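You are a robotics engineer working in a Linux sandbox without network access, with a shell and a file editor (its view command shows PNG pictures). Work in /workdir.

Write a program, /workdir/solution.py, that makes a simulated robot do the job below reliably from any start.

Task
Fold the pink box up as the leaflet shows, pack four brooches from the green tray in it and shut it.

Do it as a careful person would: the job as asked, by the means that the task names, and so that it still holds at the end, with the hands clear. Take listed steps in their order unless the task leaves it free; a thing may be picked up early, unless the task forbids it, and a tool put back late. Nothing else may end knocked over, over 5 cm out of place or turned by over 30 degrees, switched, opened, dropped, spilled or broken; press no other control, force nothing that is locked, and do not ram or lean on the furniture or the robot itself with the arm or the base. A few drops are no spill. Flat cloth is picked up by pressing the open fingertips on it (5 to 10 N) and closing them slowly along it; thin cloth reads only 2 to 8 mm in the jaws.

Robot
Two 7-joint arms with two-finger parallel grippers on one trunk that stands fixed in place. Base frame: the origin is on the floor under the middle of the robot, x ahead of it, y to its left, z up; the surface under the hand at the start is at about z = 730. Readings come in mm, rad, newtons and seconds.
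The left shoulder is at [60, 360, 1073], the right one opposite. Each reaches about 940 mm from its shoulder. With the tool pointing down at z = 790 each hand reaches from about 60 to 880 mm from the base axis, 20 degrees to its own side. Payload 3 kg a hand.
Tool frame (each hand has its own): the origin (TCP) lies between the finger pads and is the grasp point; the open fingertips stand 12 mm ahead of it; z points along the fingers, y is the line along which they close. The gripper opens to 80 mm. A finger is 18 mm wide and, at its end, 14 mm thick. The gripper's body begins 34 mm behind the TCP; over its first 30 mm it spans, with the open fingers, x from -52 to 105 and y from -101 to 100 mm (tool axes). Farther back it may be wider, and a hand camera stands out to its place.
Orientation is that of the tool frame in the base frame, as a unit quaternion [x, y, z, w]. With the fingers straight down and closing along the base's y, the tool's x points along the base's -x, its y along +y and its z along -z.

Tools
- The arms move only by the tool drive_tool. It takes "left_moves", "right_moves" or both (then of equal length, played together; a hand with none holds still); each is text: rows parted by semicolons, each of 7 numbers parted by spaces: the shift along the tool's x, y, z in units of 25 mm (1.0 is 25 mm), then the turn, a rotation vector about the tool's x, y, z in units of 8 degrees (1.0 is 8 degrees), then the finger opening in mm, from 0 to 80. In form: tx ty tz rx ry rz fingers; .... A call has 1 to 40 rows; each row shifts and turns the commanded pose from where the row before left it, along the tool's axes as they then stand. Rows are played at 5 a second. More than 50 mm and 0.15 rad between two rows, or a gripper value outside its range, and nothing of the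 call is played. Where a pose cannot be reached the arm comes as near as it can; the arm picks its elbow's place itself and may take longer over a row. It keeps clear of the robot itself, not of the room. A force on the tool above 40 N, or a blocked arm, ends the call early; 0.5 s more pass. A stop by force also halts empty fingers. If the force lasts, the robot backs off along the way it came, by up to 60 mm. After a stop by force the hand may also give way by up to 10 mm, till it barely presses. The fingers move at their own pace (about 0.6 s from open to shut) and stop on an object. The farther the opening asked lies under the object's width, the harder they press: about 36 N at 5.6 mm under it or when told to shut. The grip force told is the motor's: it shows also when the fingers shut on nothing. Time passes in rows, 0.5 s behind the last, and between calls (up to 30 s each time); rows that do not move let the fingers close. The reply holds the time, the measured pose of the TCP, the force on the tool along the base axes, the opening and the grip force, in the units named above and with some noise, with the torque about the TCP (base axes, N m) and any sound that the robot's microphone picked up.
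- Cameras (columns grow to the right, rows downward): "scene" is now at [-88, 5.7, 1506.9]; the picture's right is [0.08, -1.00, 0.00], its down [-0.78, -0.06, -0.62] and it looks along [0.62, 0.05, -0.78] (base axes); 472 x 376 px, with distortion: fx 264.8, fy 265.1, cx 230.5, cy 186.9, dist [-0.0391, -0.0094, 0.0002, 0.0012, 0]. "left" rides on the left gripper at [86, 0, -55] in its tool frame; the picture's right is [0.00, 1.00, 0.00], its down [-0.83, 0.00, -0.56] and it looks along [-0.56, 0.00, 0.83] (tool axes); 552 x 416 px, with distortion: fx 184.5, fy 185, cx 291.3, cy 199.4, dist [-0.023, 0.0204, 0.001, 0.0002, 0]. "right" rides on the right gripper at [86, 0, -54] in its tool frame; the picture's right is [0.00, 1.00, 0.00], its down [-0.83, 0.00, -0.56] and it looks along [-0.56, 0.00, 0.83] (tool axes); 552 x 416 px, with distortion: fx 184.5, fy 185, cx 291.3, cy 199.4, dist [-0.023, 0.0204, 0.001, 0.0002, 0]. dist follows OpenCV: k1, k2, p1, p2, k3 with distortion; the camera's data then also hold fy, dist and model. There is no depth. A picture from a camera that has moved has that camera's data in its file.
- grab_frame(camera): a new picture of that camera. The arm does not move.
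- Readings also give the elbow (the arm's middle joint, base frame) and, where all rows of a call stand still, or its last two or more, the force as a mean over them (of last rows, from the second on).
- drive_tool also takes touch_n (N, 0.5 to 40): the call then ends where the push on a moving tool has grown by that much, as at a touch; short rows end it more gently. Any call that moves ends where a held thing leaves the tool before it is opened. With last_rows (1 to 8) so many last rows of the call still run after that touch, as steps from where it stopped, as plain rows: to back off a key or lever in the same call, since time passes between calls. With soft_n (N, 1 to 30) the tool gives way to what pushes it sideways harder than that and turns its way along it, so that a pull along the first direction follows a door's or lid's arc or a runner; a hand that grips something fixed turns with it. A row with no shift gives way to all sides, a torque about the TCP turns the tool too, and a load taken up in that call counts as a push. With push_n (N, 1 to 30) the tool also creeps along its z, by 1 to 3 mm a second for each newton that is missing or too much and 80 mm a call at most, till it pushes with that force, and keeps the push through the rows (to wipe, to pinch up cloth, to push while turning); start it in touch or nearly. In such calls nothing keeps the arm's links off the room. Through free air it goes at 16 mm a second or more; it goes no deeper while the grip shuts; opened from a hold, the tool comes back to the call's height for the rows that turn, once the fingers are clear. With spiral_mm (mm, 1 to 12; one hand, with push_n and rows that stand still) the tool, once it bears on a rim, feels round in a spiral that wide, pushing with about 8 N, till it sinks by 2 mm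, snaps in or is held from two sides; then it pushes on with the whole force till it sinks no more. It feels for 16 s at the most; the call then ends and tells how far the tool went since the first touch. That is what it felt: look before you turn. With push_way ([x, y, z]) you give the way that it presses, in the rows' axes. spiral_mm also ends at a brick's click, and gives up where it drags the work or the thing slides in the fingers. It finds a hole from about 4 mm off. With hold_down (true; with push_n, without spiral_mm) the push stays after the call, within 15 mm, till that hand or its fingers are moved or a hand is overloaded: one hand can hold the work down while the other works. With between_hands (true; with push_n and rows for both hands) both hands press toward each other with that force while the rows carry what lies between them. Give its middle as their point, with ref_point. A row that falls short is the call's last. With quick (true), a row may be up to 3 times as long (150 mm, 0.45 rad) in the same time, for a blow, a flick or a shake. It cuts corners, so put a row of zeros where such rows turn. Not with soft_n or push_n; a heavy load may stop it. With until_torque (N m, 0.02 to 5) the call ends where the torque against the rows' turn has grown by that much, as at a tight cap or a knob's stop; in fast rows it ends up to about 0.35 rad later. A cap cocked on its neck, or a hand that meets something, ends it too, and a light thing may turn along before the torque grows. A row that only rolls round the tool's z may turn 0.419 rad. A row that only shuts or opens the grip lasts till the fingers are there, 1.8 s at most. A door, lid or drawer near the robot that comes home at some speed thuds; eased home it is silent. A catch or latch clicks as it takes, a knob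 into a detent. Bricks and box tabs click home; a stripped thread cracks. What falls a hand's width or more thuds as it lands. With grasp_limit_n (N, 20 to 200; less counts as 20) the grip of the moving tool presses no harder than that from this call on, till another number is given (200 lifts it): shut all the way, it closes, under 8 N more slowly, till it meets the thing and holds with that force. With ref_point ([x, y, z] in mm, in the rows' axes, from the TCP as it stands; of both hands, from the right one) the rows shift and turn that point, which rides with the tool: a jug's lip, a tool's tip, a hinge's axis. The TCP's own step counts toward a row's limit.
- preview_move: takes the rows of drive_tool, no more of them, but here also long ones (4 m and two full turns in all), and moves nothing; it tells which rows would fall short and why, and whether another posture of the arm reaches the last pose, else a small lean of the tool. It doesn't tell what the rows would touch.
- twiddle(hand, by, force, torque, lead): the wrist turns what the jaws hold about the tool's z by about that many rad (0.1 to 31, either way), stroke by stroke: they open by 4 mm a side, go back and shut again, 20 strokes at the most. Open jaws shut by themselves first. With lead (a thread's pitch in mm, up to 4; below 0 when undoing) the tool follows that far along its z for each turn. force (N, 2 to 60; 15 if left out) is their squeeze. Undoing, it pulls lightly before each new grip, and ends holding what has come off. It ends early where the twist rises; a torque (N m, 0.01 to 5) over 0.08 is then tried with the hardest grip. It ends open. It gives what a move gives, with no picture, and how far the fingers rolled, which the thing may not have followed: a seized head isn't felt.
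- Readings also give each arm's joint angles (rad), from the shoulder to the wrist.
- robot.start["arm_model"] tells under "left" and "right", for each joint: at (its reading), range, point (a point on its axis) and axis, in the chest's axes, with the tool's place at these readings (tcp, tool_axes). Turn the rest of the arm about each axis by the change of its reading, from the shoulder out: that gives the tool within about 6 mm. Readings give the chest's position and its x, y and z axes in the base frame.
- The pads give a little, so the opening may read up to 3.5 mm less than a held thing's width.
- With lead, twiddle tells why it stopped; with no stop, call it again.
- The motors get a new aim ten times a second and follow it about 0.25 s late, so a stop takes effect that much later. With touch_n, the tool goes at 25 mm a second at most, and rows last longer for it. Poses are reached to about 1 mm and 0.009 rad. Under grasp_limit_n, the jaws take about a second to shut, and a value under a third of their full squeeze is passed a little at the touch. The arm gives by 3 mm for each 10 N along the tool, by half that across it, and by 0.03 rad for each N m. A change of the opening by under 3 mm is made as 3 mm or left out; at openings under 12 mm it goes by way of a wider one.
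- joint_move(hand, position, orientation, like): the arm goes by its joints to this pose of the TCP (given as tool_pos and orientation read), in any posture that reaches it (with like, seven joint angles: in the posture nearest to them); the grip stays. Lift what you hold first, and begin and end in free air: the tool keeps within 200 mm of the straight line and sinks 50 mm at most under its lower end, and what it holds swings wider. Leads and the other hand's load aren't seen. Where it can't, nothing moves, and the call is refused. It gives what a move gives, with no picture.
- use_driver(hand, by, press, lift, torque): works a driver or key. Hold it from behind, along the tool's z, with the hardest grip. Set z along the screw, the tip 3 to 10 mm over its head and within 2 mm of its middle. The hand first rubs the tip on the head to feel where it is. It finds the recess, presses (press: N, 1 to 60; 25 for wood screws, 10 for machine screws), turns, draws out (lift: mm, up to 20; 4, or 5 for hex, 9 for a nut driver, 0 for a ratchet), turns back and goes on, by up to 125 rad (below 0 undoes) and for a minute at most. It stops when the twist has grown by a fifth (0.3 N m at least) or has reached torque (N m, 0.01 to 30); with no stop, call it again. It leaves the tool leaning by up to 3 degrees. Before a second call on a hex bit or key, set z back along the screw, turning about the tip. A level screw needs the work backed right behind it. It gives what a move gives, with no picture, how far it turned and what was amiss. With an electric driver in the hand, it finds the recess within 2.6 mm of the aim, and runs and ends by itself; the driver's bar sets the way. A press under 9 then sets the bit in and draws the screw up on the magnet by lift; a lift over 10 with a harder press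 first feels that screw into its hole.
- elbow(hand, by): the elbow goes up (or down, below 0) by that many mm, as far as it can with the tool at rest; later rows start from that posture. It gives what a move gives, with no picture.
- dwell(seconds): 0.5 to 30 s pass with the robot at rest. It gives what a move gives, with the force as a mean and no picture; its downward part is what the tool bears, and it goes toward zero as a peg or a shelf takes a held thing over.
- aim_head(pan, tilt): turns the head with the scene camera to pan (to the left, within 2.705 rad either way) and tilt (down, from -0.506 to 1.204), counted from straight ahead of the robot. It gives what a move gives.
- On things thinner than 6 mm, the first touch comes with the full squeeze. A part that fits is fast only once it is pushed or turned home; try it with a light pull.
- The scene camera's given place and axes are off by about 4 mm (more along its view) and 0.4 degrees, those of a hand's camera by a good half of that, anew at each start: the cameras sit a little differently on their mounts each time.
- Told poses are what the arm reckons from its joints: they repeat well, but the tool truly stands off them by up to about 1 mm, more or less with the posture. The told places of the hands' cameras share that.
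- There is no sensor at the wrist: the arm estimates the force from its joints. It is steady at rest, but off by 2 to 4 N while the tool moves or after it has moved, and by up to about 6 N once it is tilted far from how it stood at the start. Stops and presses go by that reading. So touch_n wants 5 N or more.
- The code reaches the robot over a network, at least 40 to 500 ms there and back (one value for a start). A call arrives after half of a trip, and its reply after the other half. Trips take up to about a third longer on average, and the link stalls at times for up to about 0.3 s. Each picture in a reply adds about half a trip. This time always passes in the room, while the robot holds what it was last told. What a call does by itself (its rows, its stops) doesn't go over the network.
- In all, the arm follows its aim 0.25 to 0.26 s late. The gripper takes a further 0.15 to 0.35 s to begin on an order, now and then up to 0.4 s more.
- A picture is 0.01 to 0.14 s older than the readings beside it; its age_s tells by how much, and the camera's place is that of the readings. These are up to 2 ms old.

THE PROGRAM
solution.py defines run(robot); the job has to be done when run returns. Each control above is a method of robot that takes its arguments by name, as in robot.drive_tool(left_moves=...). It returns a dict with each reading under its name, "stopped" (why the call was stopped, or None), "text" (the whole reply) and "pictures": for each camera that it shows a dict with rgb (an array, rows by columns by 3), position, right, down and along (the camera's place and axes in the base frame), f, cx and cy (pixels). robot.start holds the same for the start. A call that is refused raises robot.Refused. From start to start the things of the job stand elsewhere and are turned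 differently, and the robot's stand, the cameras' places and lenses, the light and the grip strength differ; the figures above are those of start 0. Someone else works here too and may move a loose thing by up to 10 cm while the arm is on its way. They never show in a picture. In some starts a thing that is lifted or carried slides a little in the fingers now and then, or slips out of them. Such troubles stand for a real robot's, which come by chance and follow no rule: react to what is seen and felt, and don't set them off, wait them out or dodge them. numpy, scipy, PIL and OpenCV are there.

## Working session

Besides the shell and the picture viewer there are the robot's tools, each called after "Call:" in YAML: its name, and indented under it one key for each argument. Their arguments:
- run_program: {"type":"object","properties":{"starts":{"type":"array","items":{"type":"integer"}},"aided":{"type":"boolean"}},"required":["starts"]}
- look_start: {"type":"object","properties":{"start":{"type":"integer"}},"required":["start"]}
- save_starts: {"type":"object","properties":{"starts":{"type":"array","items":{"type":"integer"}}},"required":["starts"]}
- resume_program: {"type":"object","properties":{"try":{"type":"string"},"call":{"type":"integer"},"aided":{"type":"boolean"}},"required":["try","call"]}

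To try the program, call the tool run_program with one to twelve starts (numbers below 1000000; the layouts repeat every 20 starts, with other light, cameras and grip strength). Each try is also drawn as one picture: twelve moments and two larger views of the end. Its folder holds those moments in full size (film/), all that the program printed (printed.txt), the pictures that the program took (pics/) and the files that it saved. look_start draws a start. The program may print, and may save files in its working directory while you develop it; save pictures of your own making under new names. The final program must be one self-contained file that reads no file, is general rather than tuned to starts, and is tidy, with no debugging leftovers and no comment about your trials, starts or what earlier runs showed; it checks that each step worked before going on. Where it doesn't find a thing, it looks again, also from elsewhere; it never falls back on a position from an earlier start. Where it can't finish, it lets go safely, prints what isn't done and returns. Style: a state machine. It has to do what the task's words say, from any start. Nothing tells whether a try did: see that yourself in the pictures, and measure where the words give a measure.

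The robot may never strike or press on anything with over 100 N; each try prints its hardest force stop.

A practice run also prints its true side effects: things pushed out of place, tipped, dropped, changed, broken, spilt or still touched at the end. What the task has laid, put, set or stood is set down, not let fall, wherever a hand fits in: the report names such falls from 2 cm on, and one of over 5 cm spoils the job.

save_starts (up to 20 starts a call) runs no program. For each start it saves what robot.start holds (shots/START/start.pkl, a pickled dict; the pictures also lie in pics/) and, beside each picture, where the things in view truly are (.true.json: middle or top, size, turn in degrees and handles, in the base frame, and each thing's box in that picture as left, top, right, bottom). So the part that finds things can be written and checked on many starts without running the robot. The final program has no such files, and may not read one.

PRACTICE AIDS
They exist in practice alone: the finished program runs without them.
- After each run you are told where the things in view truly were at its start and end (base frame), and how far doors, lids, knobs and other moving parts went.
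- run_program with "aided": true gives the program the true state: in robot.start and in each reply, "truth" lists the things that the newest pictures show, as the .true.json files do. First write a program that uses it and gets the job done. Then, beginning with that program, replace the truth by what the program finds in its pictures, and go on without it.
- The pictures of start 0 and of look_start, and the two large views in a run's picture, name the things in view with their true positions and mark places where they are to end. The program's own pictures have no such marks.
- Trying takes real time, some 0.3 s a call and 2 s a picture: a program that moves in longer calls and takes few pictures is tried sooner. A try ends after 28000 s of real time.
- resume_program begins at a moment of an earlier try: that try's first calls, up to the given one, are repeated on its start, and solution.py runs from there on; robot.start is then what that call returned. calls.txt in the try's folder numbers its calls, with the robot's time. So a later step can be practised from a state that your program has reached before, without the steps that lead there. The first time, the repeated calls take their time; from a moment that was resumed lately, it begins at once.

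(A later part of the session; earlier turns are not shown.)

View /workdir/w/o.png

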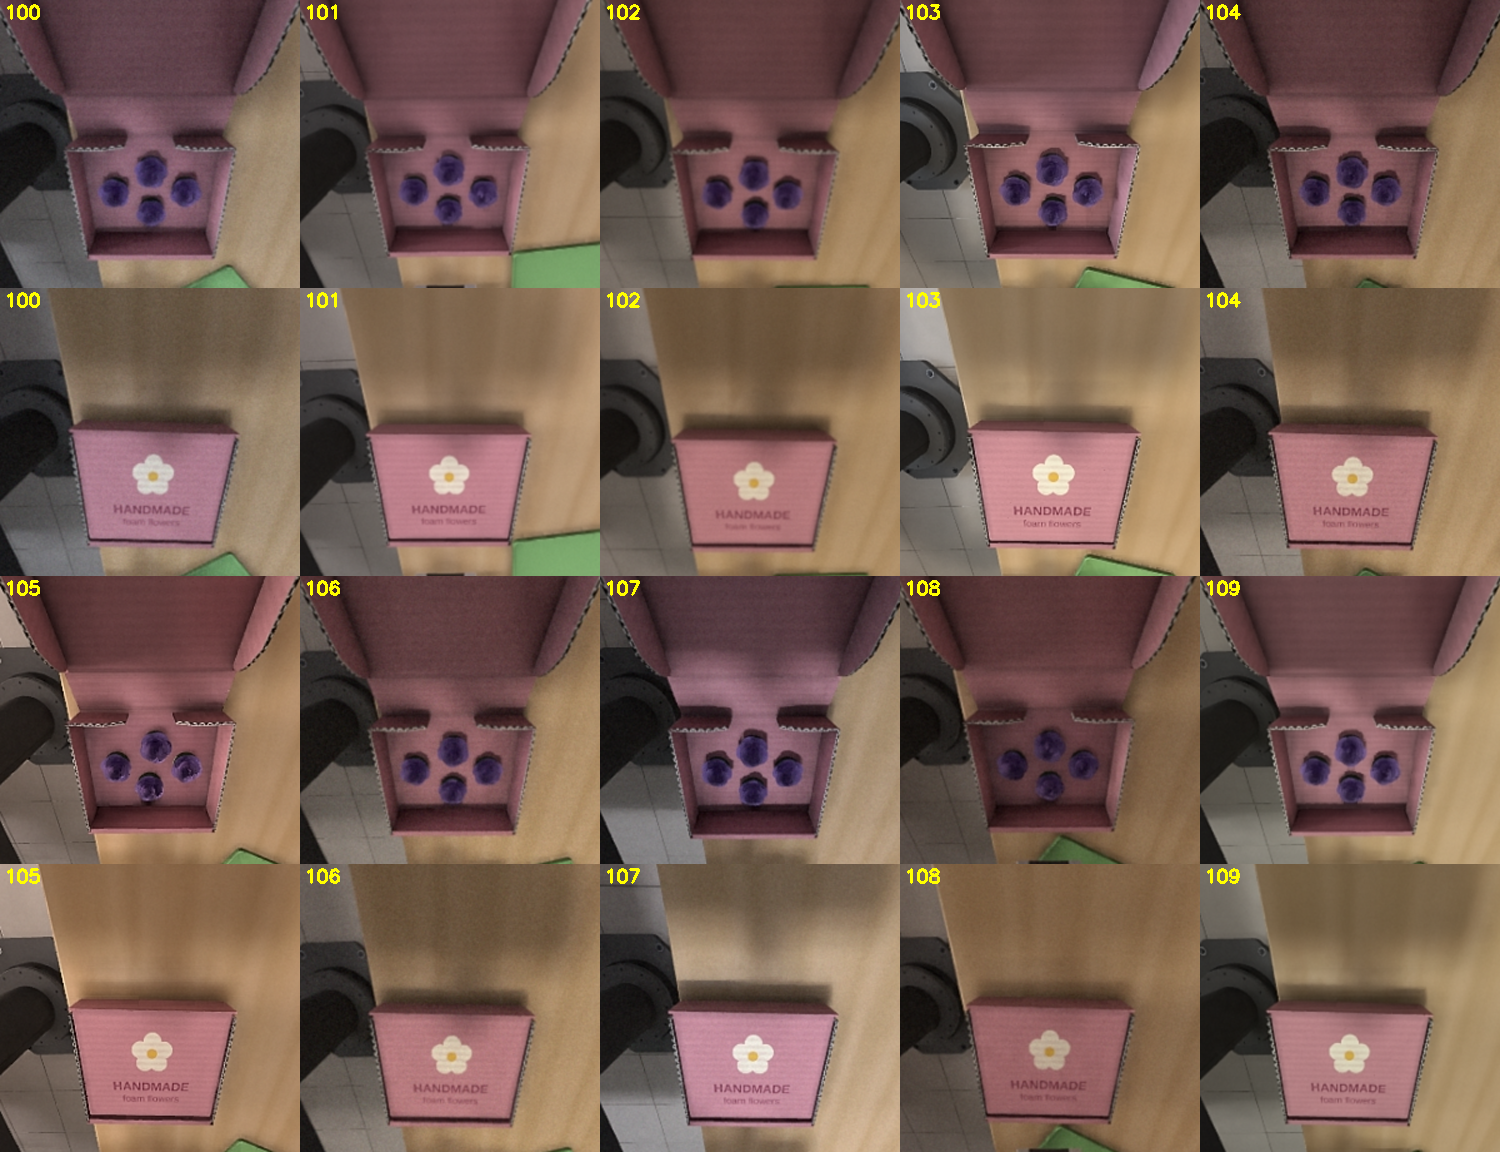

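Call:
run_program:
  starts: [110,111,112,113,114,115,116,117,118,119]

```text
start 110: the program ran to its end; ended at 755 s after 377 calls; force stops 0; side effects: none; picture: runs/073_start110/film.png
truly, at the start (base frame, mm): pink box middle [575.0, 221.0, 731.0], turned -8.0 degrees; brooch middle [789.0, -95.0, 746.0], turned -57.0 degrees; pink box inside top [575.0, 223.0, 733.0], turned -8.0 degrees; brooch middle [706.0, -161.0, 746.0], turned -17.0 degrees; brooch middle [715.0, -86.0, 746.0], turned 23.0 degrees; brooch middle [780.0, -170.0, 746.0], turned -97.0 degrees; pink box back wall middle [588.0, 316.0, 731.0], turned to -0.0 degrees (shut 90.0, open 0.0); pink box left side middle [470.0, 235.0, 731.0], turned to -0.0 degrees (shut 90.0, open 0.0); pink box left back ear middle [483.0, 330.0, 731.0], turned to 0.0 degrees (shut 90.0, open 0.0); pink box front wall middle [562.0, 126.0, 731.0], turned to -0.0 degrees (shut 90.0, open 0.0); pink box right side middle [680.0, 207.0, 731.0], turned to -0.0 degrees (shut 90.0, open 0.0); pink box left front ear middle [457.0, 139.0, 731.0], turned to -0.0 degrees (shut 90.0, open 0.0); pink box right back ear middle [693.0, 301.0, 731.0], turned to 0.0 degrees (shut 90.0, open 0.0); pink box lid middle [601.0, 407.0, 731.0], turned to 0.0 degrees (shut 90.0, open 0.0); pink box wall top middle [558.0, 98.0, 731.0], turned to -0.0 degrees (shut 90.0, open 0.0); pink box left lid wing middle [506.0, 423.0, 731.0], turned to 0.0 degrees (shut 90.0, open 0.0)
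truly, at the end (base frame, mm): pink box lid middle [530.0, 97.0, 778.0], turned to 94.5 degrees (shut 90.0, open 0.0); pink box wall top middle [528.0, 21.0, 781.0], turned to 80.9 degrees (shut 90.0, open 0.0); pink box back wall middle [531.0, 162.0, 756.0], turned to 87.6 degrees (shut 90.0, open 0.0); pink box front wall middle [528.0, 18.0, 756.0], turned to 89.5 degrees (shut 90.0, open 0.0); pink box inner wall middle [528.0, 25.0, 757.0], turned to 98.2 degrees (shut 90.0, open 0.0); pink box left side middle [448.0, 92.0, 756.0], turned to 89.7 degrees (shut 90.0, open 0.0); pink box right side middle [611.0, 88.0, 756.0], turned to 89.7 degrees (shut 90.0, open 0.0); green tray middle [747.0, -128.0, 735.0], turned 83.0 degrees; box leaflet middle [918.0, 257.0, 863.0], turned -80.0 degrees
truly, parts that move: pink box back wall turns from 90 (shut) to 0 (open) degrees: -0 at the start, -0.1 to 90.5 on the way, 87.6 at the end; pink box left side turns from 90 (shut) to 0 (open) degrees: -0 at the start, -0.4 to 152.7 on the way, 89.7 at the end; pink box left back ear turns from 90 (shut) to 0 (open) degrees: 0 at the start, -48.4 to 172 on the way, 89.6 at the end; pink box front wall turns from 90 (shut) to 0 (open) degrees: -0 at the start, -0 to 91.2 on the way, 89.5 at the end; pink box right side turns from 90 (shut) to 0 (open) degrees: -0 at the start, -0 to 148.3 on the way, 89.7 at the end; pink box left front ear turns from 90 (shut) to 0 (open) degrees: -0 at the start, -48.5 to 161 on the way, 89.6 at the end; pink box right back ear turns from 90 (shut) to 0 (open) degrees: 0 at the start, -32.1 to 172 on the way, 89.5 at the end; pink box lid turns from 90 (shut) to 0 (open) degrees: 0 at the start, -0.2 to 94.5 on the way, 94.5 at the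 end
The box is folded, packed and shut.

start 111: the program ran to its end; ended at 668 s after 359 calls; force stops 0; side effects: none; picture: runs/073_start111/film.png
truly, at the start (base frame, mm): pink box middle [591.0, 211.0, 731.0], turned -16.0 degrees; brooch middle [630.0, -157.0, 746.0], turned 140.0 degrees; pink box inside top [591.0, 213.0, 733.0], turned -16.0 degrees; brooch middle [593.0, -223.0, 746.0], turned -180.0 degrees; brooch middle [528.0, -185.0, 746.0], turned 100.0 degrees; brooch middle [565.0, -120.0, 746.0], turned 60.0 degrees; pink box front wall middle [565.0, 118.0, 731.0], turned to -0.0 degrees (shut 90.0, open 0.0); pink box wall top middle [557.0, 91.0, 731.0], turned to -0.0 degrees (shut 90.0, open 0.0); pink box right side middle [693.0, 182.0, 731.0], turned to -0.0 degrees (shut 90.0, open 0.0); pink box right front ear middle [667.0, 89.0, 731.0], turned to -0.0 degrees (shut 90.0, open 0.0); pink box inner wall middle [550.0, 65.0, 731.0], turned to 0.0 degrees (shut 90.0, open 0.0); pink box left side middle [489.0, 240.0, 731.0], turned to -0.0 degrees (shut 90.0, open 0.0); pink box left front ear middle [462.0, 146.0, 731.0], turned to -0.0 degrees (shut 90.0, open 0.0); pink box back wall middle [617.0, 304.0, 731.0], turned to -0.0 degrees (shut 90.0, open 0.0); pink box right back ear middle [719.0, 275.0, 731.0], turned to 0.0 degrees (shut 90.0, open 0.0); pink box left back ear middle [515.0, 332.0, 731.0], turned to 0.0 degrees (shut 90.0, open 0.0)
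truly, at the end (base frame, mm): pink box lid middle [485.0, 99.0, 778.0], turned to 94.5 degrees (shut 90.0, open 0.0); pink box wall top middle [484.0, 23.0, 781.0], turned to 81.6 degrees (shut 90.0, open 0.0); pink box front wall middle [484.0, 20.0, 756.0], turned to 89.5 degrees (shut 90.0, open 0.0); pink box back wall middle [487.0, 165.0, 756.0], turned to 87.5 degrees (shut 90.0, open 0.0); pink box inner wall middle [484.0, 27.0, 757.0], turned to 97.5 degrees (shut 90.0, open 0.0); pink box lid flap middle [484.0, 32.0, 756.0], turned to 85.3 degrees (shut 90.0, open 0.0); green tray middle [579.0, -172.0, 735.0], turned -120.0 degrees; pink box left side middle [404.0, 93.0, 756.0], turned to 89.7 degrees (shut 90.0, open 0.0); pink box right side middle [567.0, 91.0, 756.0], turned to 89.7 degrees (shut 90.0, open 0.0); box leaflet middle [879.0, 307.0, 863.0], turned -88.0 degrees
truly, parts that move: pink box front wall turns from 90 (shut) to 0 (open) degrees: -0 at the start, -0 to 91.7 on the way, 89.5 at the end; pink box wall top turns from 90 (shut) to 0 (open) degrees: -0 at the start, -0.1 to 83.8 on the way, 81.6 at the end; pink box right side turns from 90 (shut) to 0 (open) degrees: -0 at the start, -0 to 149.8 on the way, 89.7 at the end; pink box right front ear turns from 90 (shut) to 0 (open) degrees: -0 at the start, -37.7 to 163.8 on the way, 89.6 at the end; pink box inner wall turns from 90 (shut) to 0 (open) degrees: 0 at the start, 0 to 110.4 on the way, 97.5 at the end; pink box left side turns from 90 (shut) to 0 (open) degrees: -0 at the start, -0.1 to 153.5 on the way, 89.7 at the end; pink box left front ear turns from 90 (shut) to 0 (open) degrees: -0 at the start, -51.2 to 159.6 on the way, 89.6 at the end; pink box back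 wall turns from 90 (shut) to 0 (open) degrees: -0 at the start, -0.2 to 90.5 on the way, 87.5 at the end
The box is folded, packed and shut.

start 112: the program ran to its end; ended at 752 s after 368 calls; force stops 0; side effects: none; picture: runs/073_start112/film.png
truly, at the start (base frame, mm): pink box middle [600.0, 212.0, 731.0], turned 18.0 degrees; brooch middle [613.0, -135.0, 746.0], turned 163.0 degrees; pink box inside top [600.0, 214.0, 733.0], turned 18.0 degrees; brooch middle [539.0, -125.0, 746.0], turned 83.0 degrees; brooch middle [530.0, -200.0, 746.0], turned 123.0 degrees; brooch middle [604.0, -210.0, 746.0], turned -157.0 degrees; green tray middle [572.0, -168.0, 735.0], turned -97.0 degrees; pink box left side middle [499.0, 179.0, 731.0], turned to -0.0 degrees (shut 90.0, open 0.0); pink box left front ear middle [530.0, 86.0, 731.0], turned to -0.0 degrees (shut 90.0, open 0.0); pink box left back ear middle [470.0, 270.0, 731.0], turned to 0.0 degrees (shut 90.0, open 0.0); pink box front wall middle [630.0, 121.0, 731.0], turned to -0.0 degrees (shut 90.0, open 0.0); pink box back wall middle [570.0, 304.0, 731.0], turned to -0.0 degrees (shut 90.0, open 0.0); pink box wall top middle [639.0, 94.0, 731.0], turned to -0.0 degrees (shut 90.0, open 0.0); pink box inner wall middle [648.0, 68.0, 731.0], turned to 0.0 degrees (shut 90.0, open 0.0); pink box left lid wing middle [450.0, 363.0, 731.0], turned to 0.0 degrees (shut 90.0, open 0.0); pink box right side middle [701.0, 245.0, 731.0], turned to -0.0 degrees (shut 90.0, open 0.0)
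truly, at the end (base frame, mm): pink box lid middle [484.0, 97.0, 779.0], turned to 94.1 degrees (shut 90.0, open 0.0); pink box wall top middle [482.0, 21.0, 781.0], turned to 84.4 degrees (shut 90.0, open 0.0); pink box front wall middle [481.0, 18.0, 756.0], turned to 89.4 degrees (shut 90.0, open 0.0); pink box back wall middle [485.0, 162.0, 756.0], turned to 87.5 degrees (shut 90.0, open 0.0); pink box inner wall middle [482.0, 25.0, 757.0], turned to 94.7 degrees (shut 90.0, open 0.0); green tray middle [572.0, -168.0, 735.0], turned -97.0 degrees; pink box left lid wing middle [406.0, 96.0, 760.0], turned to 89.6 degrees (shut 90.0, open 0.0); pink box left side middle [402.0, 92.0, 756.0], turned to 89.7 degrees (shut 90.0, open 0.0); pink box right side middle [565.0, 87.0, 756.0], turned to 89.7 degrees (shut 90.0, open 0.0); box leaflet middle [868.0, 330.0, 863.0], turned -81.0 degrees
truly, parts that move: pink box left side turns from 90 (shut) to 0 (open) degrees: -0 at the start, -0.1 to 152.3 on the way, 89.7 at the end; pink box left front ear turns from 90 (shut) to 0 (open) degrees: -0 at the start, -47.3 to 162.8 on the way, 89.6 at the end; pink box left back ear turns from 90 (shut) to 0 (open) degrees: 0 at the start, -47.2 to 172 on the way, 89.6 at the end; pink box front wall turns from 90 (shut) to 0 (open) degrees: -0 at the start, -0 to 91.6 on the way, 89.4 at the end; pink box back wall turns from 90 (shut) to 0 (open) degrees: -0 at the start, -0.3 to 90.5 on the way, 87.5 at the end; pink box wall top turns from 90 (shut) to 0 (open) degrees: -0 at the start, -0.1 to 87.4 on the way, 84.4 at the end; pink box inner wall turns from 90 (shut) to 0 (open) degrees: 0 at the start, 0 to 110.7 on the way, 94.7 at the end; pink box left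 lid wing turns from 90 (shut) to 0 (open) degrees: 0 at the start, 0 to 172 on the way, 89.6 at the end
The box is folded, packed and shut.

start 113: the program ran to its end; ended at 746 s after 427 calls; force stops 0; side effects: none; picture: runs/073_start113/film.png
truly, at the start (base frame, mm): pink box middle [552.0, 282.0, 731.0], turned 9.0 degrees; brooch middle [594.0, -96.0, 746.0], turned 163.0 degrees; pink box inside top [552.0, 284.0, 733.0], turned 9.0 degrees; brooch middle [616.0, 7.0, 746.0], turned -157.0 degrees; brooch middle [553.0, -33.0, 746.0], turned 123.0 degrees; brooch middle [657.0, -56.0, 746.0], turned -117.0 degrees; green tray middle [606.0, -44.0, 735.0], turned -57.0 degrees; pink t-shirt middle [876.0, -109.0, 762.0], its own corners (two of the hem, then the upper outer ends) [[955.0, -104.0, 731.0], [883.0, -113.0, 731.0], [827.0, -11.0, 731.0], [931.0, -186.0, 731.0]], the middle of its top edge [792.0, -87.0, 735.0], 21% lying open; pink box right side middle [657.0, 299.0, 731.0], turned to -0.0 degrees (shut 90.0, open 0.0); box leaflet middle [842.0, 336.0, 863.0], turned -72.0 degrees; pink box right back ear middle [642.0, 393.0, 731.0], turned to 0.0 degrees (shut 90.0, open 0.0); pink box back wall middle [537.0, 377.0, 731.0], turned to -0.0 degrees (shut 90.0, open 0.0); pink box inner wall middle [576.0, 132.0, 731.0], turned to 0.0 degrees (shut 90.0, open 0.0); pink box right front ear middle [672.0, 202.0, 731.0], turned to -0.0 degrees (shut 90.0, open 0.0); pink box front wall middle [567.0, 187.0, 731.0], turned to -0.0 degrees (shut 90.0, open 0.0); pink box wall top middle [572.0, 159.0, 731.0], turned to -0.0 degrees (shut 90.0, open 0.0)
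truly, at the end (base frame, mm): pink box middle [438.0, 156.0, 731.0], turned -1.0 degrees; brooch middle [439.0, 188.0, 745.0], turned -28.0 degrees; pink box inside top [438.0, 158.0, 733.0], turned -1.0 degrees; brooch middle [438.0, 134.0, 745.0], turned -68.0 degrees; brooch middle [480.0, 161.0, 745.0], turned -168.0 degrees; brooch middle [553.0, -33.0, 746.0], turned 123.0 degrees; pink box left lid wing middle [362.0, 316.0, 814.0], turned to 87.6 degrees (shut 90.0, open 0.0); pink box right lid wing middle [517.0, 314.0, 814.0], turned to 88.3 degrees (shut 90.0, open 0.0); pink box lid middle [440.0, 323.0, 797.0], turned to 0.3 degrees (shut 90.0, open 0.0); pink box lid flap middle [440.0, 373.0, 854.0], turned to 69.7 degrees (shut 90.0, open 0.0); pink box wall top middle [437.0, 87.0, 781.0], turned to 83.9 degrees (shut 90.0, open 0.0); pink box left back ear middle [384.0, 225.0, 756.0], turned to 89.9 degrees (shut 90.0, open 0.0); pink box right back ear middle [493.0, 223.0, 756.0], turned to 89.8 degrees (shut 90.0, open 0.0); pink box back wall middle [439.0, 248.0, 745.0], turned to 34.2 degrees (shut 90.0, open 0.0); pink box left side middle [356.0, 157.0, 756.0], turned to 89.0 degrees (shut 90.0, open 0.0); pink box right side middle [520.0, 155.0, 756.0], turned to 89.0 degrees (shut 90.0, open 0.0)
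truly, parts that move: pink box right side turns from 90 (shut) to 0 (open) degrees: -0 at the start, -0 to 149.9 on the way, 89 at the end; pink box right back ear turns from 90 (shut) to 0 (open) degrees: 0 at the start, -37.9 to 172 on the way, 89.8 at the end; pink box back wall turns from 90 (shut) to 0 (open) degrees: -0 at the start, -0.1 to 90.4 on the way, 34.2 at the end; pink box inner wall turns from 90 (shut) to 0 (open) degrees: 0 at the start, 0 to 106.3 on the way, 95.2 at the end; pink box right front ear turns from 90 (shut) to 0 (open) degrees: -0 at the start, -38 to 159.6 on the way, 89.6 at the end; pink box front wall turns from 90 (shut) to 0 (open) degrees: -0 at the start, -0 to 91.7 on the way, 89.4 at the end; pink box wall top turns from 90 (shut) to 0 (open) degrees: -0 at the start, -0.1 to 86.2 on the way, 83.9 at the end; pink box lid flap turns from 90 (shut) to 0 (open) degrees: 0 at the start, 0 to 138.4 on the way, 69.7 at the end
fetch_brooch: the brooch is not between the jaws
fetch_brooch: the brooch is not between the jaws
fetch_brooch: the brooch is not between the jaws
fetch_brooch: the brooch is not between the jaws
fetch_brooch: the brooch is not between the jaws
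fetch_brooch: the brooch is not between the jaws
fetch_brooch: the brooch is not between the jaws
Not done: only 3 of 4 brooches are packed; the lid is not shut

start 114: the program ran to its end; ended at 804 s after 395 calls; force stops 0; side effects: none; picture: runs/073_start114/film.png
truly, at the start (base frame, mm): pink box middle [668.0, 213.0, 731.0], turned 11.0 degrees; brooch middle [640.0, -199.0, 746.0], turned 139.0 degrees; pink box inside top [667.0, 215.0, 733.0], turned 11.0 degrees; brooch middle [602.0, -264.0, 746.0], turned 179.0 degrees; brooch middle [576.0, -161.0, 746.0], turned 59.0 degrees; brooch middle [537.0, -225.0, 746.0], turned 99.0 degrees; green tray middle [589.0, -213.0, 735.0], turned -121.0 degrees; pink box left side middle [563.0, 193.0, 731.0], turned to -0.0 degrees (shut 90.0, open 0.0); pink box left back ear middle [546.0, 287.0, 731.0], turned to 0.0 degrees (shut 90.0, open 0.0); pink box left front ear middle [582.0, 97.0, 731.0], turned to -0.0 degrees (shut 90.0, open 0.0); pink box left lid wing middle [538.0, 382.0, 731.0], turned to 0.0 degrees (shut 90.0, open 0.0); pink box back wall middle [650.0, 308.0, 731.0], turned to -0.0 degrees (shut 90.0, open 0.0); pink box front wall middle [686.0, 119.0, 731.0], turned to -0.0 degrees (shut 90.0, open 0.0); pink box wall top middle [691.0, 91.0, 731.0], turned to -0.0 degrees (shut 90.0, open 0.0); pink box inner wall middle [696.0, 64.0, 731.0], turned to 0.0 degrees (shut 90.0, open 0.0); pink box lid middle [632.0, 397.0, 731.0], turned to 0.0 degrees (shut 90.0, open 0.0)
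truly, at the end (base frame, mm): pink box lid middle [534.0, 96.0, 778.0], turned to 94.1 degrees (shut 90.0, open 0.0); pink box wall top middle [532.0, 20.0, 781.0], turned to 86.3 degrees (shut 90.0, open 0.0); pink box front wall middle [532.0, 17.0, 756.0], turned to 89.4 degrees (shut 90.0, open 0.0); pink box back wall middle [536.0, 161.0, 756.0], turned to 87.6 degrees (shut 90.0, open 0.0); pink box inner wall middle [532.0, 24.0, 757.0], turned to 92.8 degrees (shut 90.0, open 0.0); green tray middle [589.0, -213.0, 735.0], turned -121.0 degrees; pink box left lid wing middle [457.0, 95.0, 760.0], turned to 89.6 degrees (shut 90.0, open 0.0); pink box left side middle [452.0, 91.0, 756.0], turned to 89.7 degrees (shut 90.0, open 0.0); pink box right side middle [616.0, 87.0, 756.0], turned to 89.7 degrees (shut 90.0, open 0.0); box leaflet middle [931.0, 150.0, 863.0], turned -75.0 degrees
truly, parts that move: pink box left side turns from 90 (shut) to 0 (open) degrees: -0 at the start, -0.1 to 154.4 on the way, 89.7 at the end; pink box left back ear turns from 90 (shut) to 0 (open) degrees: 0 at the start, -54.4 to 172 on the way, 89.8 at the end; pink box left front ear turns from 90 (shut) to 0 (open) degrees: -0 at the start, -54.5 to 162.1 on the way, 89.6 at the end; pink box left lid wing turns from 90 (shut) to 0 (open) degrees: 0 at the start, -1.5 to 172 on the way, 89.6 at the end; pink box back wall turns from 90 (shut) to 0 (open) degrees: -0 at the start, -0.1 to 90.5 on the way, 87.6 at the end; pink box front wall turns from 90 (shut) to 0 (open) degrees: -0 at the start, -0 to 91.1 on the way, 89.4 at the end; pink box wall top turns from 90 (shut) to 0 (open) degrees: -0 at the start, -0.1 to 97.2 on the way, 86.3 at the end; pink box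 inner wall turns from 90 (shut) to 0 (open) degrees: 0 at the start, 0 to 107.1 on the way, 92.8 at the end
fold_ear: the box seems to have been moved
The box is folded, packed and shut.

start 115: the program ran to its end; ended at 778 s after 428 calls; force stops 0; side effects: none; picture: runs/073_start115/film.png
truly, at the start (base frame, mm): pink box middle [595.0, 214.0, 731.0], turned -11.0 degrees; brooch middle [587.0, -83.0, 746.0], turned -28.0 degrees; pink box inside top [595.0, 216.0, 733.0], turned -11.0 degrees; brooch middle [627.0, -147.0, 746.0], turned -108.0 degrees; brooch middle [563.0, -187.0, 746.0], turned -148.0 degrees; brooch middle [523.0, -123.0, 746.0], turned -68.0 degrees; pink box back wall middle [613.0, 309.0, 731.0], turned to -0.0 degrees (shut 90.0, open 0.0); pink box left back ear middle [509.0, 328.0, 731.0], turned to 0.0 degrees (shut 90.0, open 0.0); pink box left side middle [490.0, 234.0, 731.0], turned to -0.0 degrees (shut 90.0, open 0.0); pink box lid middle [630.0, 398.0, 731.0], turned to 0.0 degrees (shut 90.0, open 0.0); pink box left lid wing middle [537.0, 419.0, 731.0], turned to 0.0 degrees (shut 90.0, open 0.0); pink box right back ear middle [717.0, 288.0, 731.0], turned to 0.0 degrees (shut 90.0, open 0.0); pink box right side middle [699.0, 194.0, 731.0], turned to -0.0 degrees (shut 90.0, open 0.0); pink box right lid wing middle [724.0, 383.0, 731.0], turned to 0.0 degrees (shut 90.0, open 0.0); green tray middle [575.0, -134.0, 735.0], turned 32.0 degrees; pink box front wall middle [576.0, 120.0, 731.0], turned to -0.0 degrees (shut 90.0, open 0.0)
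truly, at the end (base frame, mm): pink box lid middle [494.0, 100.0, 778.0], turned to 94.3 degrees (shut 90.0, open 0.0); pink box wall top middle [493.0, 24.0, 781.0], turned to 85.9 degrees (shut 90.0, open 0.0); pink box back wall middle [494.0, 166.0, 756.0], turned to 87.5 degrees (shut 90.0, open 0.0); pink box front wall middle [493.0, 21.0, 756.0], turned to 89.4 degrees (shut 90.0, open 0.0); green tray middle [575.0, -134.0, 735.0], turned 32.0 degrees; pink box inner wall middle [493.0, 28.0, 757.0], turned to 93.2 degrees (shut 90.0, open 0.0); pink box left side middle [412.0, 93.0, 756.0], turned to 89.7 degrees (shut 90.0, open 0.0); pink box right side middle [575.0, 92.0, 756.0], turned to 89.6 degrees (shut 90.0, open 0.0); box leaflet middle [892.0, 288.0, 863.0], turned -84.0 degrees
truly, parts that move: pink box back wall turns from 90 (shut) to 0 (open) degrees: -0 at the start, -0.2 to 90.5 on the way, 87.5 at the end; pink box left back ear turns from 90 (shut) to 0 (open) degrees: 0 at the start, -46 to 172 on the way, 89.7 at the end; pink box left side turns from 90 (shut) to 0 (open) degrees: -0 at the start, -6.7 to 152 on the way, 89.7 at the end; pink box lid turns from 90 (shut) to 0 (open) degrees: 0 at the start, -0.2 to 94.3 on the way, 94.3 at the end; pink box left lid wing turns from 90 (shut) to 0 (open) degrees: 0 at the start, 0 to 172 on the way, 88.5 at the end; pink box right back ear turns from 90 (shut) to 0 (open) degrees: 0 at the start, -33.7 to 172 on the way, 89.6 at the end; pink box right side turns from 90 (shut) to 0 (open) degrees: -0 at the start, -0 to 148.7 on the way, 89.6 at the end; pink box right lid wing turns from 90 (shut) to 0 (open) degrees: 0 at the start, 0 to 172 on the way, 88.5 at the end
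The box is folded, packed and shut.

start 116: the program ran to its end; ended at 676 s after 368 calls; force stops 0; side effects: brooch tray was pushed out of place; picture: runs/073_start116/film.png
truly, at the start (base frame, mm): pink box middle [560.0, 203.0, 731.0], turned 2.0 degrees; brooch middle [474.0, -41.0, 746.0], turned -95.0 degrees; pink box inside top [560.0, 205.0, 733.0], turned 2.0 degrees; brooch middle [480.0, -115.0, 746.0], turned -175.0 degrees; brooch middle [555.0, -108.0, 746.0], turned -135.0 degrees; brooch middle [549.0, -34.0, 746.0], turned -55.0 degrees; pink box lid middle [554.0, 390.0, 731.0], turned to 0.0 degrees (shut 90.0, open 0.0); pink box back wall middle [557.0, 299.0, 731.0], turned to -0.0 degrees (shut 90.0, open 0.0); pink box right lid wing middle [649.0, 396.0, 731.0], turned to 0.0 degrees (shut 90.0, open 0.0); pink box right back ear middle [663.0, 302.0, 731.0], turned to 0.0 degrees (shut 90.0, open 0.0); green tray middle [514.0, -74.0, 735.0], turned 5.0 degrees; box leaflet middle [824.0, 321.0, 863.0], turned -82.0 degrees; pink box lid flap middle [551.0, 477.0, 731.0], turned to 0.0 degrees (shut 90.0, open 0.0); pink box left lid wing middle [458.0, 390.0, 731.0], turned to 0.0 degrees (shut 90.0, open 0.0); pink box left back ear middle [451.0, 295.0, 731.0], turned to 0.0 degrees (shut 90.0, open 0.0); pink t-shirt middle [876.0, -159.0, 762.0], its own corners (two of the hem, then the upper outer ends) [[955.0, -155.0, 731.0], [883.0, -163.0, 731.0], [827.0, -61.0, 731.0], [931.0, -236.0, 731.0]], the middle of its top edge [792.0, -137.0, 735.0], 21% lying open
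truly, at the end (base frame, mm): green tray middle [431.0, -52.0, 735.0], turned 11.0 degrees; pink box lid middle [431.0, 133.0, 778.0], turned to 94.4 degrees (shut 90.0, open 0.0); pink box wall top middle [428.0, 58.0, 781.0], turned to 83.2 degrees (shut 90.0, open 0.0); pink box front wall middle [428.0, 54.0, 756.0], turned to 89.5 degrees (shut 90.0, open 0.0); pink box back wall middle [433.0, 199.0, 756.0], turned to 87.5 degrees (shut 90.0, open 0.0); pink box inner wall middle [428.0, 61.0, 757.0], turned to 95.9 degrees (shut 90.0, open 0.0); pink box lid flap middle [428.0, 66.0, 756.0], turned to 85.4 degrees (shut 90.0, open 0.0); pink box left side middle [349.0, 129.0, 756.0], turned to 89.7 degrees (shut 90.0, open 0.0); pink box right side middle [512.0, 123.0, 756.0], turned to 89.7 degrees (shut 90.0, open 0.0); box leaflet middle [824.0, 321.0, 863.0], turned -82.0 degrees
truly, parts that move: pink box lid turns from 90 (shut) to 0 (open) degrees: 0 at the start, 0 to 94.4 on the way, 94.4 at the end; pink box back wall turns from 90 (shut) to 0 (open) degrees: -0 at the start, -0.1 to 90.5 on the way, 87.5 at the end; pink box right lid wing turns from 90 (shut) to 0 (open) degrees: 0 at the start, 0 to 172 on the way, 88.4 at the end; pink box right back ear turns from 90 (shut) to 0 (open) degrees: 0 at the start, -34.6 to 172 on the way, 89.4 at the end; pink box lid flap turns from 90 (shut) to 0 (open) degrees: 0 at the start, 0 to 137.9 on the way, 85.4 at the end; pink box left lid wing turns from 90 (shut) to 0 (open) degrees: 0 at the start, -0.7 to 172 on the way, 88.7 at the end; pink box left back ear turns from 90 (shut) to 0 (open) degrees: 0 at the start, -47.6 to 172 on the way, 89.4 at the end; pink box front wall turns from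 90 (shut) to 0 (open) degrees: -0 at the start, -0 to 91.1 on the way, 89.5 at the end
The box is folded, packed and shut.

start 117: the program ran to its end; ended at 630 s after 355 calls; force stops 0; side effects: none; picture: runs/073_start117/film.png
truly, at the start (base frame, mm): pink box middle [526.0, 114.0, 731.0], turned -5.0 degrees; brooch middle [626.0, -287.0, 746.0], turned 38.0 degrees; pink box inside top [526.0, 115.0, 733.0], turned -5.0 degrees; brooch middle [676.0, -232.0, 746.0], turned -42.0 degrees; brooch middle [570.0, -237.0, 746.0], turned 78.0 degrees; brooch middle [620.0, -181.0, 746.0], turned -2.0 degrees; pink box front wall middle [517.0, 18.0, 731.0], turned to -0.0 degrees (shut 90.0, open 0.0); pink box left side middle [420.0, 123.0, 731.0], turned to -0.0 degrees (shut 90.0, open 0.0); pink box left front ear middle [411.0, 26.0, 731.0], turned to -0.0 degrees (shut 90.0, open 0.0); pink box wall top middle [514.0, -10.0, 731.0], turned to -0.0 degrees (shut 90.0, open 0.0); green tray middle [623.0, -234.0, 735.0], turned 138.0 degrees; pink box inner wall middle [512.0, -37.0, 731.0], turned to 0.0 degrees (shut 90.0, open 0.0); pink box back wall middle [534.0, 210.0, 731.0], turned to -0.0 degrees (shut 90.0, open 0.0); pink box right side middle [631.0, 104.0, 731.0], turned to -0.0 degrees (shut 90.0, open 0.0); pink box right front ear middle [622.0, 7.0, 731.0], turned to -0.0 degrees (shut 90.0, open 0.0); pink box left back ear middle [429.0, 219.0, 731.0], turned to 0.0 degrees (shut 90.0, open 0.0)
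truly, at the end (base frame, mm): pink box lid middle [487.0, 99.0, 779.0], turned to 93.9 degrees (shut 90.0, open 0.0); pink box wall top middle [485.0, 24.0, 781.0], turned to 81.2 degrees (shut 90.0, open 0.0); pink box front wall middle [485.0, 21.0, 756.0], turned to 89.5 degrees (shut 90.0, open 0.0); pink box back wall middle [488.0, 165.0, 756.0], turned to 87.5 degrees (shut 90.0, open 0.0); pink box inner wall middle [485.0, 28.0, 757.0], turned to 97.9 degrees (shut 90.0, open 0.0); pink box lid flap middle [485.0, 32.0, 757.0], turned to 85.8 degrees (shut 90.0, open 0.0); pink box left side middle [405.0, 94.0, 756.0], turned to 89.6 degrees (shut 90.0, open 0.0); pink box right side middle [568.0, 91.0, 756.0], turned to 89.6 degrees (shut 90.0, open 0.0); green tray middle [623.0, -234.0, 735.0], turned 138.0 degrees; box leaflet middle [878.0, 152.0, 863.0], turned -95.0 degrees
truly, parts that move: pink box front wall turns from 90 (shut) to 0 (open) degrees: -0 at the start, -0 to 91.7 on the way, 89.5 at the end; pink box left side turns from 90 (shut) to 0 (open) degrees: -0 at the start, -0.1 to 151.5 on the way, 89.6 at the end; pink box left front ear turns from 90 (shut) to 0 (open) degrees: -0 at the start, -44.2 to 159.8 on the way, 89.6 at the end; pink box wall top turns from 90 (shut) to 0 (open) degrees: -0 at the start, -0.1 to 84.2 on the way, 81.2 at the end; pink box inner wall turns from 90 (shut) to 0 (open) degrees: 0 at the start, 0 to 108.4 on the way, 97.9 at the end; pink box back wall turns from 90 (shut) to 0 (open) degrees: -0 at the start, -0.3 to 90.5 on the way, 87.5 at the end; pink box right side turns from 90 (shut) to 0 (open) degrees: -0 at the start, -0 to 148.5 on the way, 89.6 at the end; pink box right front ear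 turns from 90 (shut) to 0 (open) degrees: -0 at the start, -32.9 to 160.4 on the way, 89.6 at the end
The box is folded, packed and shut.

start 118: the program ran to its end; ended at 650 s after 360 calls; force stops 0; side effects: none; picture: runs/073_start118/film.png
truly, at the start (base frame, mm): pink box middle [573.0, 254.0, 731.0], turned -9.0 degrees; brooch middle [558.0, -191.0, 746.0], turned -105.0 degrees; pink box inside top [573.0, 256.0, 733.0], turned -9.0 degrees; brooch middle [486.0, -171.0, 746.0], turned -25.0 degrees; brooch middle [506.0, -99.0, 746.0], turned 15.0 degrees; brooch middle [578.0, -119.0, 746.0], turned -65.0 degrees; green tray middle [532.0, -145.0, 735.0], turned 75.0 degrees; pink box left front ear middle [454.0, 173.0, 731.0], turned to -0.0 degrees (shut 90.0, open 0.0); pink box front wall middle [559.0, 159.0, 731.0], turned to -0.0 degrees (shut 90.0, open 0.0); pink box wall top middle [555.0, 131.0, 731.0], turned to -0.0 degrees (shut 90.0, open 0.0); pink box left side middle [468.0, 270.0, 731.0], turned to -0.0 degrees (shut 90.0, open 0.0); pink box inner wall middle [551.0, 104.0, 731.0], turned to 0.0 degrees (shut 90.0, open 0.0); pink box right front ear middle [664.0, 142.0, 731.0], turned to -0.0 degrees (shut 90.0, open 0.0); pink box left back ear middle [483.0, 364.0, 731.0], turned to 0.0 degrees (shut 90.0, open 0.0); pink box back wall middle [587.0, 349.0, 731.0], turned to -0.0 degrees (shut 90.0, open 0.0); pink box right side middle [678.0, 238.0, 731.0], turned to -0.0 degrees (shut 90.0, open 0.0)
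truly, at the end (base frame, mm): pink box lid middle [437.0, 98.0, 778.0], turned to 94.6 degrees (shut 90.0, open 0.0); pink box wall top middle [432.0, 22.0, 781.0], turned to 85.3 degrees (shut 90.0, open 0.0); pink box front wall middle [432.0, 19.0, 756.0], turned to 89.4 degrees (shut 90.0, open 0.0); pink box back wall middle [441.0, 163.0, 756.0], turned to 87.6 degrees (shut 90.0, open 0.0); pink box inner wall middle [432.0, 26.0, 757.0], turned to 93.8 degrees (shut 90.0, open 0.0); pink box lid flap middle [433.0, 31.0, 755.0], turned to 85.1 degrees (shut 90.0, open 0.0); green tray middle [532.0, -145.0, 735.0], turned 75.0 degrees; pink box right side middle [518.0, 86.0, 756.0], turned to 89.7 degrees (shut 90.0, open 0.0); pink box left side middle [355.0, 95.0, 756.0], turned to 89.7 degrees (shut 90.0, open 0.0); box leaflet middle [817.0, 264.0, 863.0], turned -93.0 degrees
truly, parts that move: pink box left front ear turns from 90 (shut) to 0 (open) degrees: -0 at the start, -53.7 to 160.4 on the way, 89.6 at the end; pink box front wall turns from 90 (shut) to 0 (open) degrees: -0 at the start, -0 to 91.6 on the way, 89.4 at the end; pink box wall top turns from 90 (shut) to 0 (open) degrees: -0 at the start, -0.1 to 87.8 on the way, 85.3 at the end; pink box left side turns from 90 (shut) to 0 (open) degrees: -0 at the start, -0 to 154.2 on the way, 89.7 at the end; pink box inner wall turns from 90 (shut) to 0 (open) degrees: 0 at the start, 0 to 109 on the way, 93.8 at the end; pink box right front ear turns from 90 (shut) to 0 (open) degrees: -0 at the start, -35.1 to 161.6 on the way, 89.6 at the end; pink box left back ear turns from 90 (shut) to 0 (open) degrees: 0 at the start, -53.7 to 172 on the way, 89.4 at the end; pink box back wall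 turns from 90 (shut) to 0 (open) degrees: -0 at the start, -0.2 to 90.5 on the way, 87.6 at the end
The box is folded, packed and shut.

start 119: the program ran to its end; ended at 646 s after 360 calls; force stops 0; side effects: none; picture: runs/073_start119/film.png
truly, at the start (base frame, mm): pink box middle [643.0, 283.0, 731.0], turned 8.0 degrees; brooch middle [717.0, -121.0, 746.0], turned 82.0 degrees; pink box inside top [643.0, 285.0, 733.0], turned 8.0 degrees; brooch middle [641.0, -125.0, 746.0], turned 122.0 degrees; brooch middle [714.0, -47.0, 746.0], turned 2.0 degrees; brooch middle [639.0, -50.0, 746.0], turned 42.0 degrees; pink box left side middle [538.0, 268.0, 731.0], turned to -0.0 degrees (shut 90.0, open 0.0); pink box back wall middle [629.0, 378.0, 731.0], turned to -0.0 degrees (shut 90.0, open 0.0); pink box left back ear middle [524.0, 362.0, 731.0], turned to 0.0 degrees (shut 90.0, open 0.0); pink box front wall middle [657.0, 188.0, 731.0], turned to -0.0 degrees (shut 90.0, open 0.0); pink box left front ear middle [552.0, 171.0, 731.0], turned to -0.0 degrees (shut 90.0, open 0.0); pink box wall top middle [661.0, 160.0, 731.0], turned to -0.0 degrees (shut 90.0, open 0.0); pink box right side middle [748.0, 298.0, 731.0], turned to -0.0 degrees (shut 90.0, open 0.0); pink box inner wall middle [665.0, 133.0, 731.0], turned to 0.0 degrees (shut 90.0, open 0.0); pink box right back ear middle [734.0, 393.0, 731.0], turned to 0.0 degrees (shut 90.0, open 0.0); pink box lid middle [616.0, 468.0, 731.0], turned to 0.0 degrees (shut 90.0, open 0.0)
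truly, at the end (base frame, mm): pink box lid middle [540.0, 113.0, 778.0], turned to 94.3 degrees (shut 90.0, open 0.0); pink box wall top middle [538.0, 38.0, 781.0], turned to 82.1 degrees (shut 90.0, open 0.0); pink box front wall middle [538.0, 35.0, 756.0], turned to 89.5 degrees (shut 90.0, open 0.0); pink box back wall middle [541.0, 179.0, 756.0], turned to 87.5 degrees (shut 90.0, open 0.0); pink box inner wall middle [538.0, 42.0, 757.0], turned to 97.0 degrees (shut 90.0, open 0.0); pink box right side middle [621.0, 105.0, 756.0], turned to 89.7 degrees (shut 90.0, open 0.0); pink box left side middle [458.0, 108.0, 756.0], turned to 89.7 degrees (shut 90.0, open 0.0); green tray middle [678.0, -86.0, 735.0], turned -178.0 degrees
truly, parts that move: pink box left side turns from 90 (shut) to 0 (open) degrees: -0 at the start, -0 to 153.4 on the way, 89.7 at the end; pink box back wall turns from 90 (shut) to 0 (open) degrees: -0 at the start, -0.2 to 90.5 on the way, 87.5 at the end; pink box left back ear turns from 90 (shut) to 0 (open) degrees: 0 at the start, -51.1 to 172 on the way, 89.4 at the end; pink box front wall turns from 90 (shut) to 0 (open) degrees: -0 at the start, -0 to 91.2 on the way, 89.5 at the end; pink box left front ear turns from 90 (shut) to 0 (open) degrees: -0 at the start, -51.2 to 160.2 on the way, 89.6 at the end; pink box wall top turns from 90 (shut) to 0 (open) degrees: -0 at the start, -0.1 to 93 on the way, 82.1 at the end; pink box right side turns from 90 (shut) to 0 (open) degrees: -0 at the start, -0 to 149.5 on the way, 89.7 at the end; pink box inner wall turns from 90 (shut) to 0 (open) degrees: 0 at the start, 0 to 108.2 on the way, 97 at the end
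The box is folded, packed and shut.
```

View /workdir/runs/073_start116/film.png

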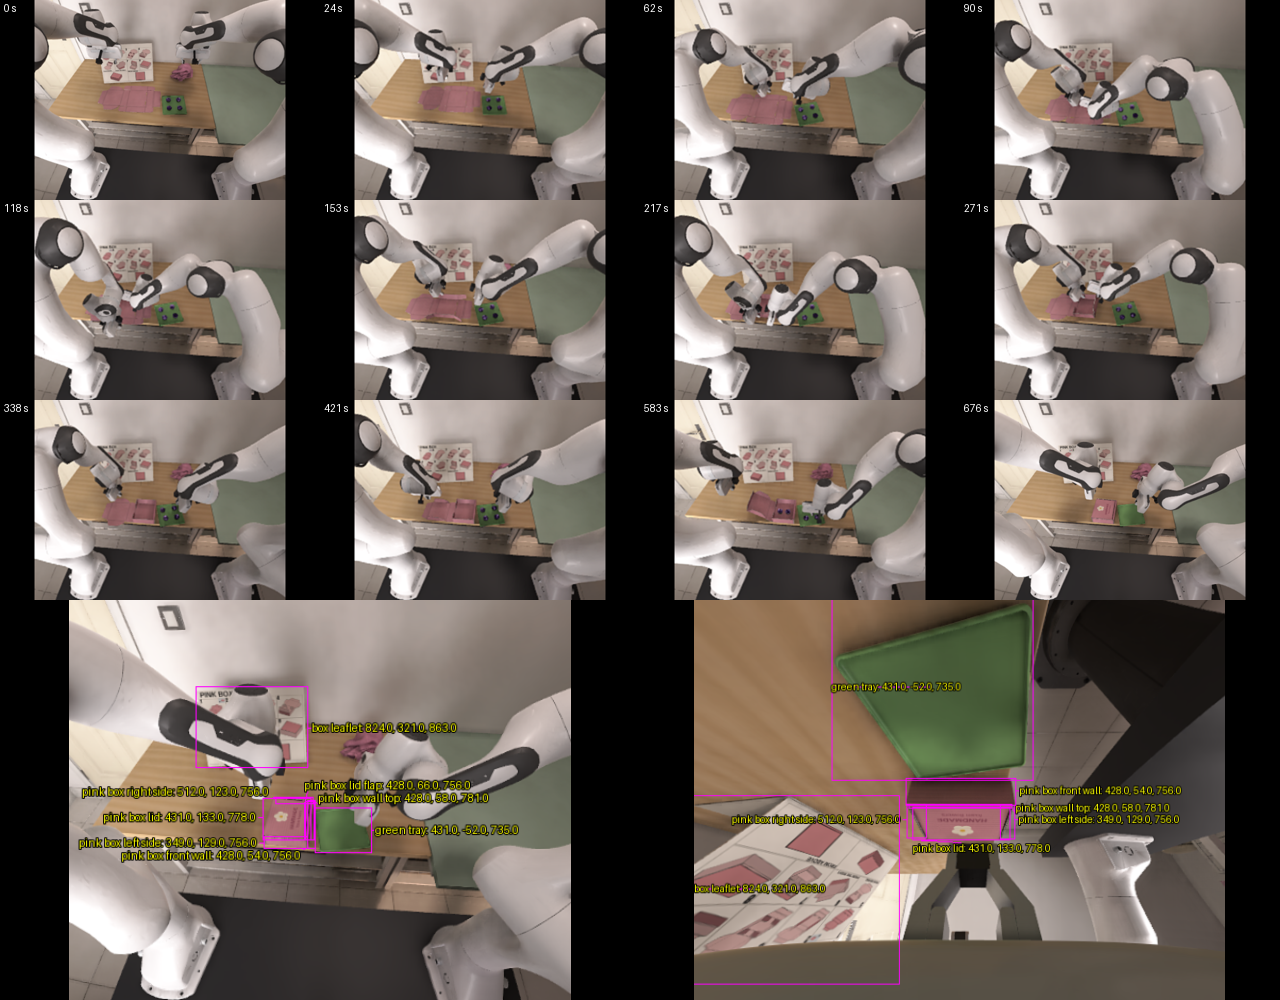

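```bash
cd /workdir && cat > w/pics.py <<'EOF'
import sys, glob, cv2, numpy as np
r, a, b = sys.argv[1], int(sys.argv[2]), int(sys.argv[3]); cam = sys.argv[4] if len(sys.argv) > 4 else ''
W = int(sys.argv[5]) if len(sys.argv) > 5 else 5
num = lambda p: int(p.split('/')[-1].split('_')[0])
L = [p for p in sorted(glob.glob(f'/workdir/runs/{r}/pics/*{cam}.png'), key=num) if a <= num(p) <= b]
w = 1500 // W; h = w * 3 // 4
tiles = []
for p in L:
    im = cv2.resize(cv2.imread(p), (w, h), interpolation=cv2.INTER_AREA)
    cv2.putText(im, p.split('/')[-1][:-4], (4, 16), 0, 0.5, (0, 255, 255), 2); tiles.append(im)
while len(tiles) % W: tiles.append(np.zeros_like(tiles[0]))
cv2.imwrite('/workdir/w/o.png', np.vstack([np.hstack(tiles[i:i + W]) for i in range(0, len(tiles), W)])); print(len(L))
EOF
ls runs/073_start113/pics | grep png | tr '\n' ' ' | tail -c 900; python3 w/pics.py 073_start113 370 440 '' 4
```

```text
154_left.png 165_left.png 166_right.png 169_left.png 191_left.png 192_right.png 196_right.png 205_left.png 206_right.png 208_left.png 232_left.png 233_right.png 235_left.png 260_left.png 261_right.png 263_left.png 286_left.png 287_right.png 289_left.png 302_left.png 303_right.png 307_right.png 309_right.png 316_right.png 319_left.png 320_right.png 330_left.png 331_right.png 334_right.png 336_right.png 344_right.png 351_left.png 352_right.png 355_right.png 357_right.png 365_right.png 372_left.png 373_right.png 376_right.png 378_right.png 387_left.png 388_right.png 391_right.png 393_right.png 402_left.png 403_right.png 406_right.png 408_right.png 416_left.png 417_right.png 420_right.png 422_right.png 431_left.png 432_right.png 435_right.png 437_right.png 445_left.png 446_right.png 450_right.png 452_right.png 460_left.png 461_right.png 464_right.png 466_right.png 475_left.png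 476_right.png 20
```

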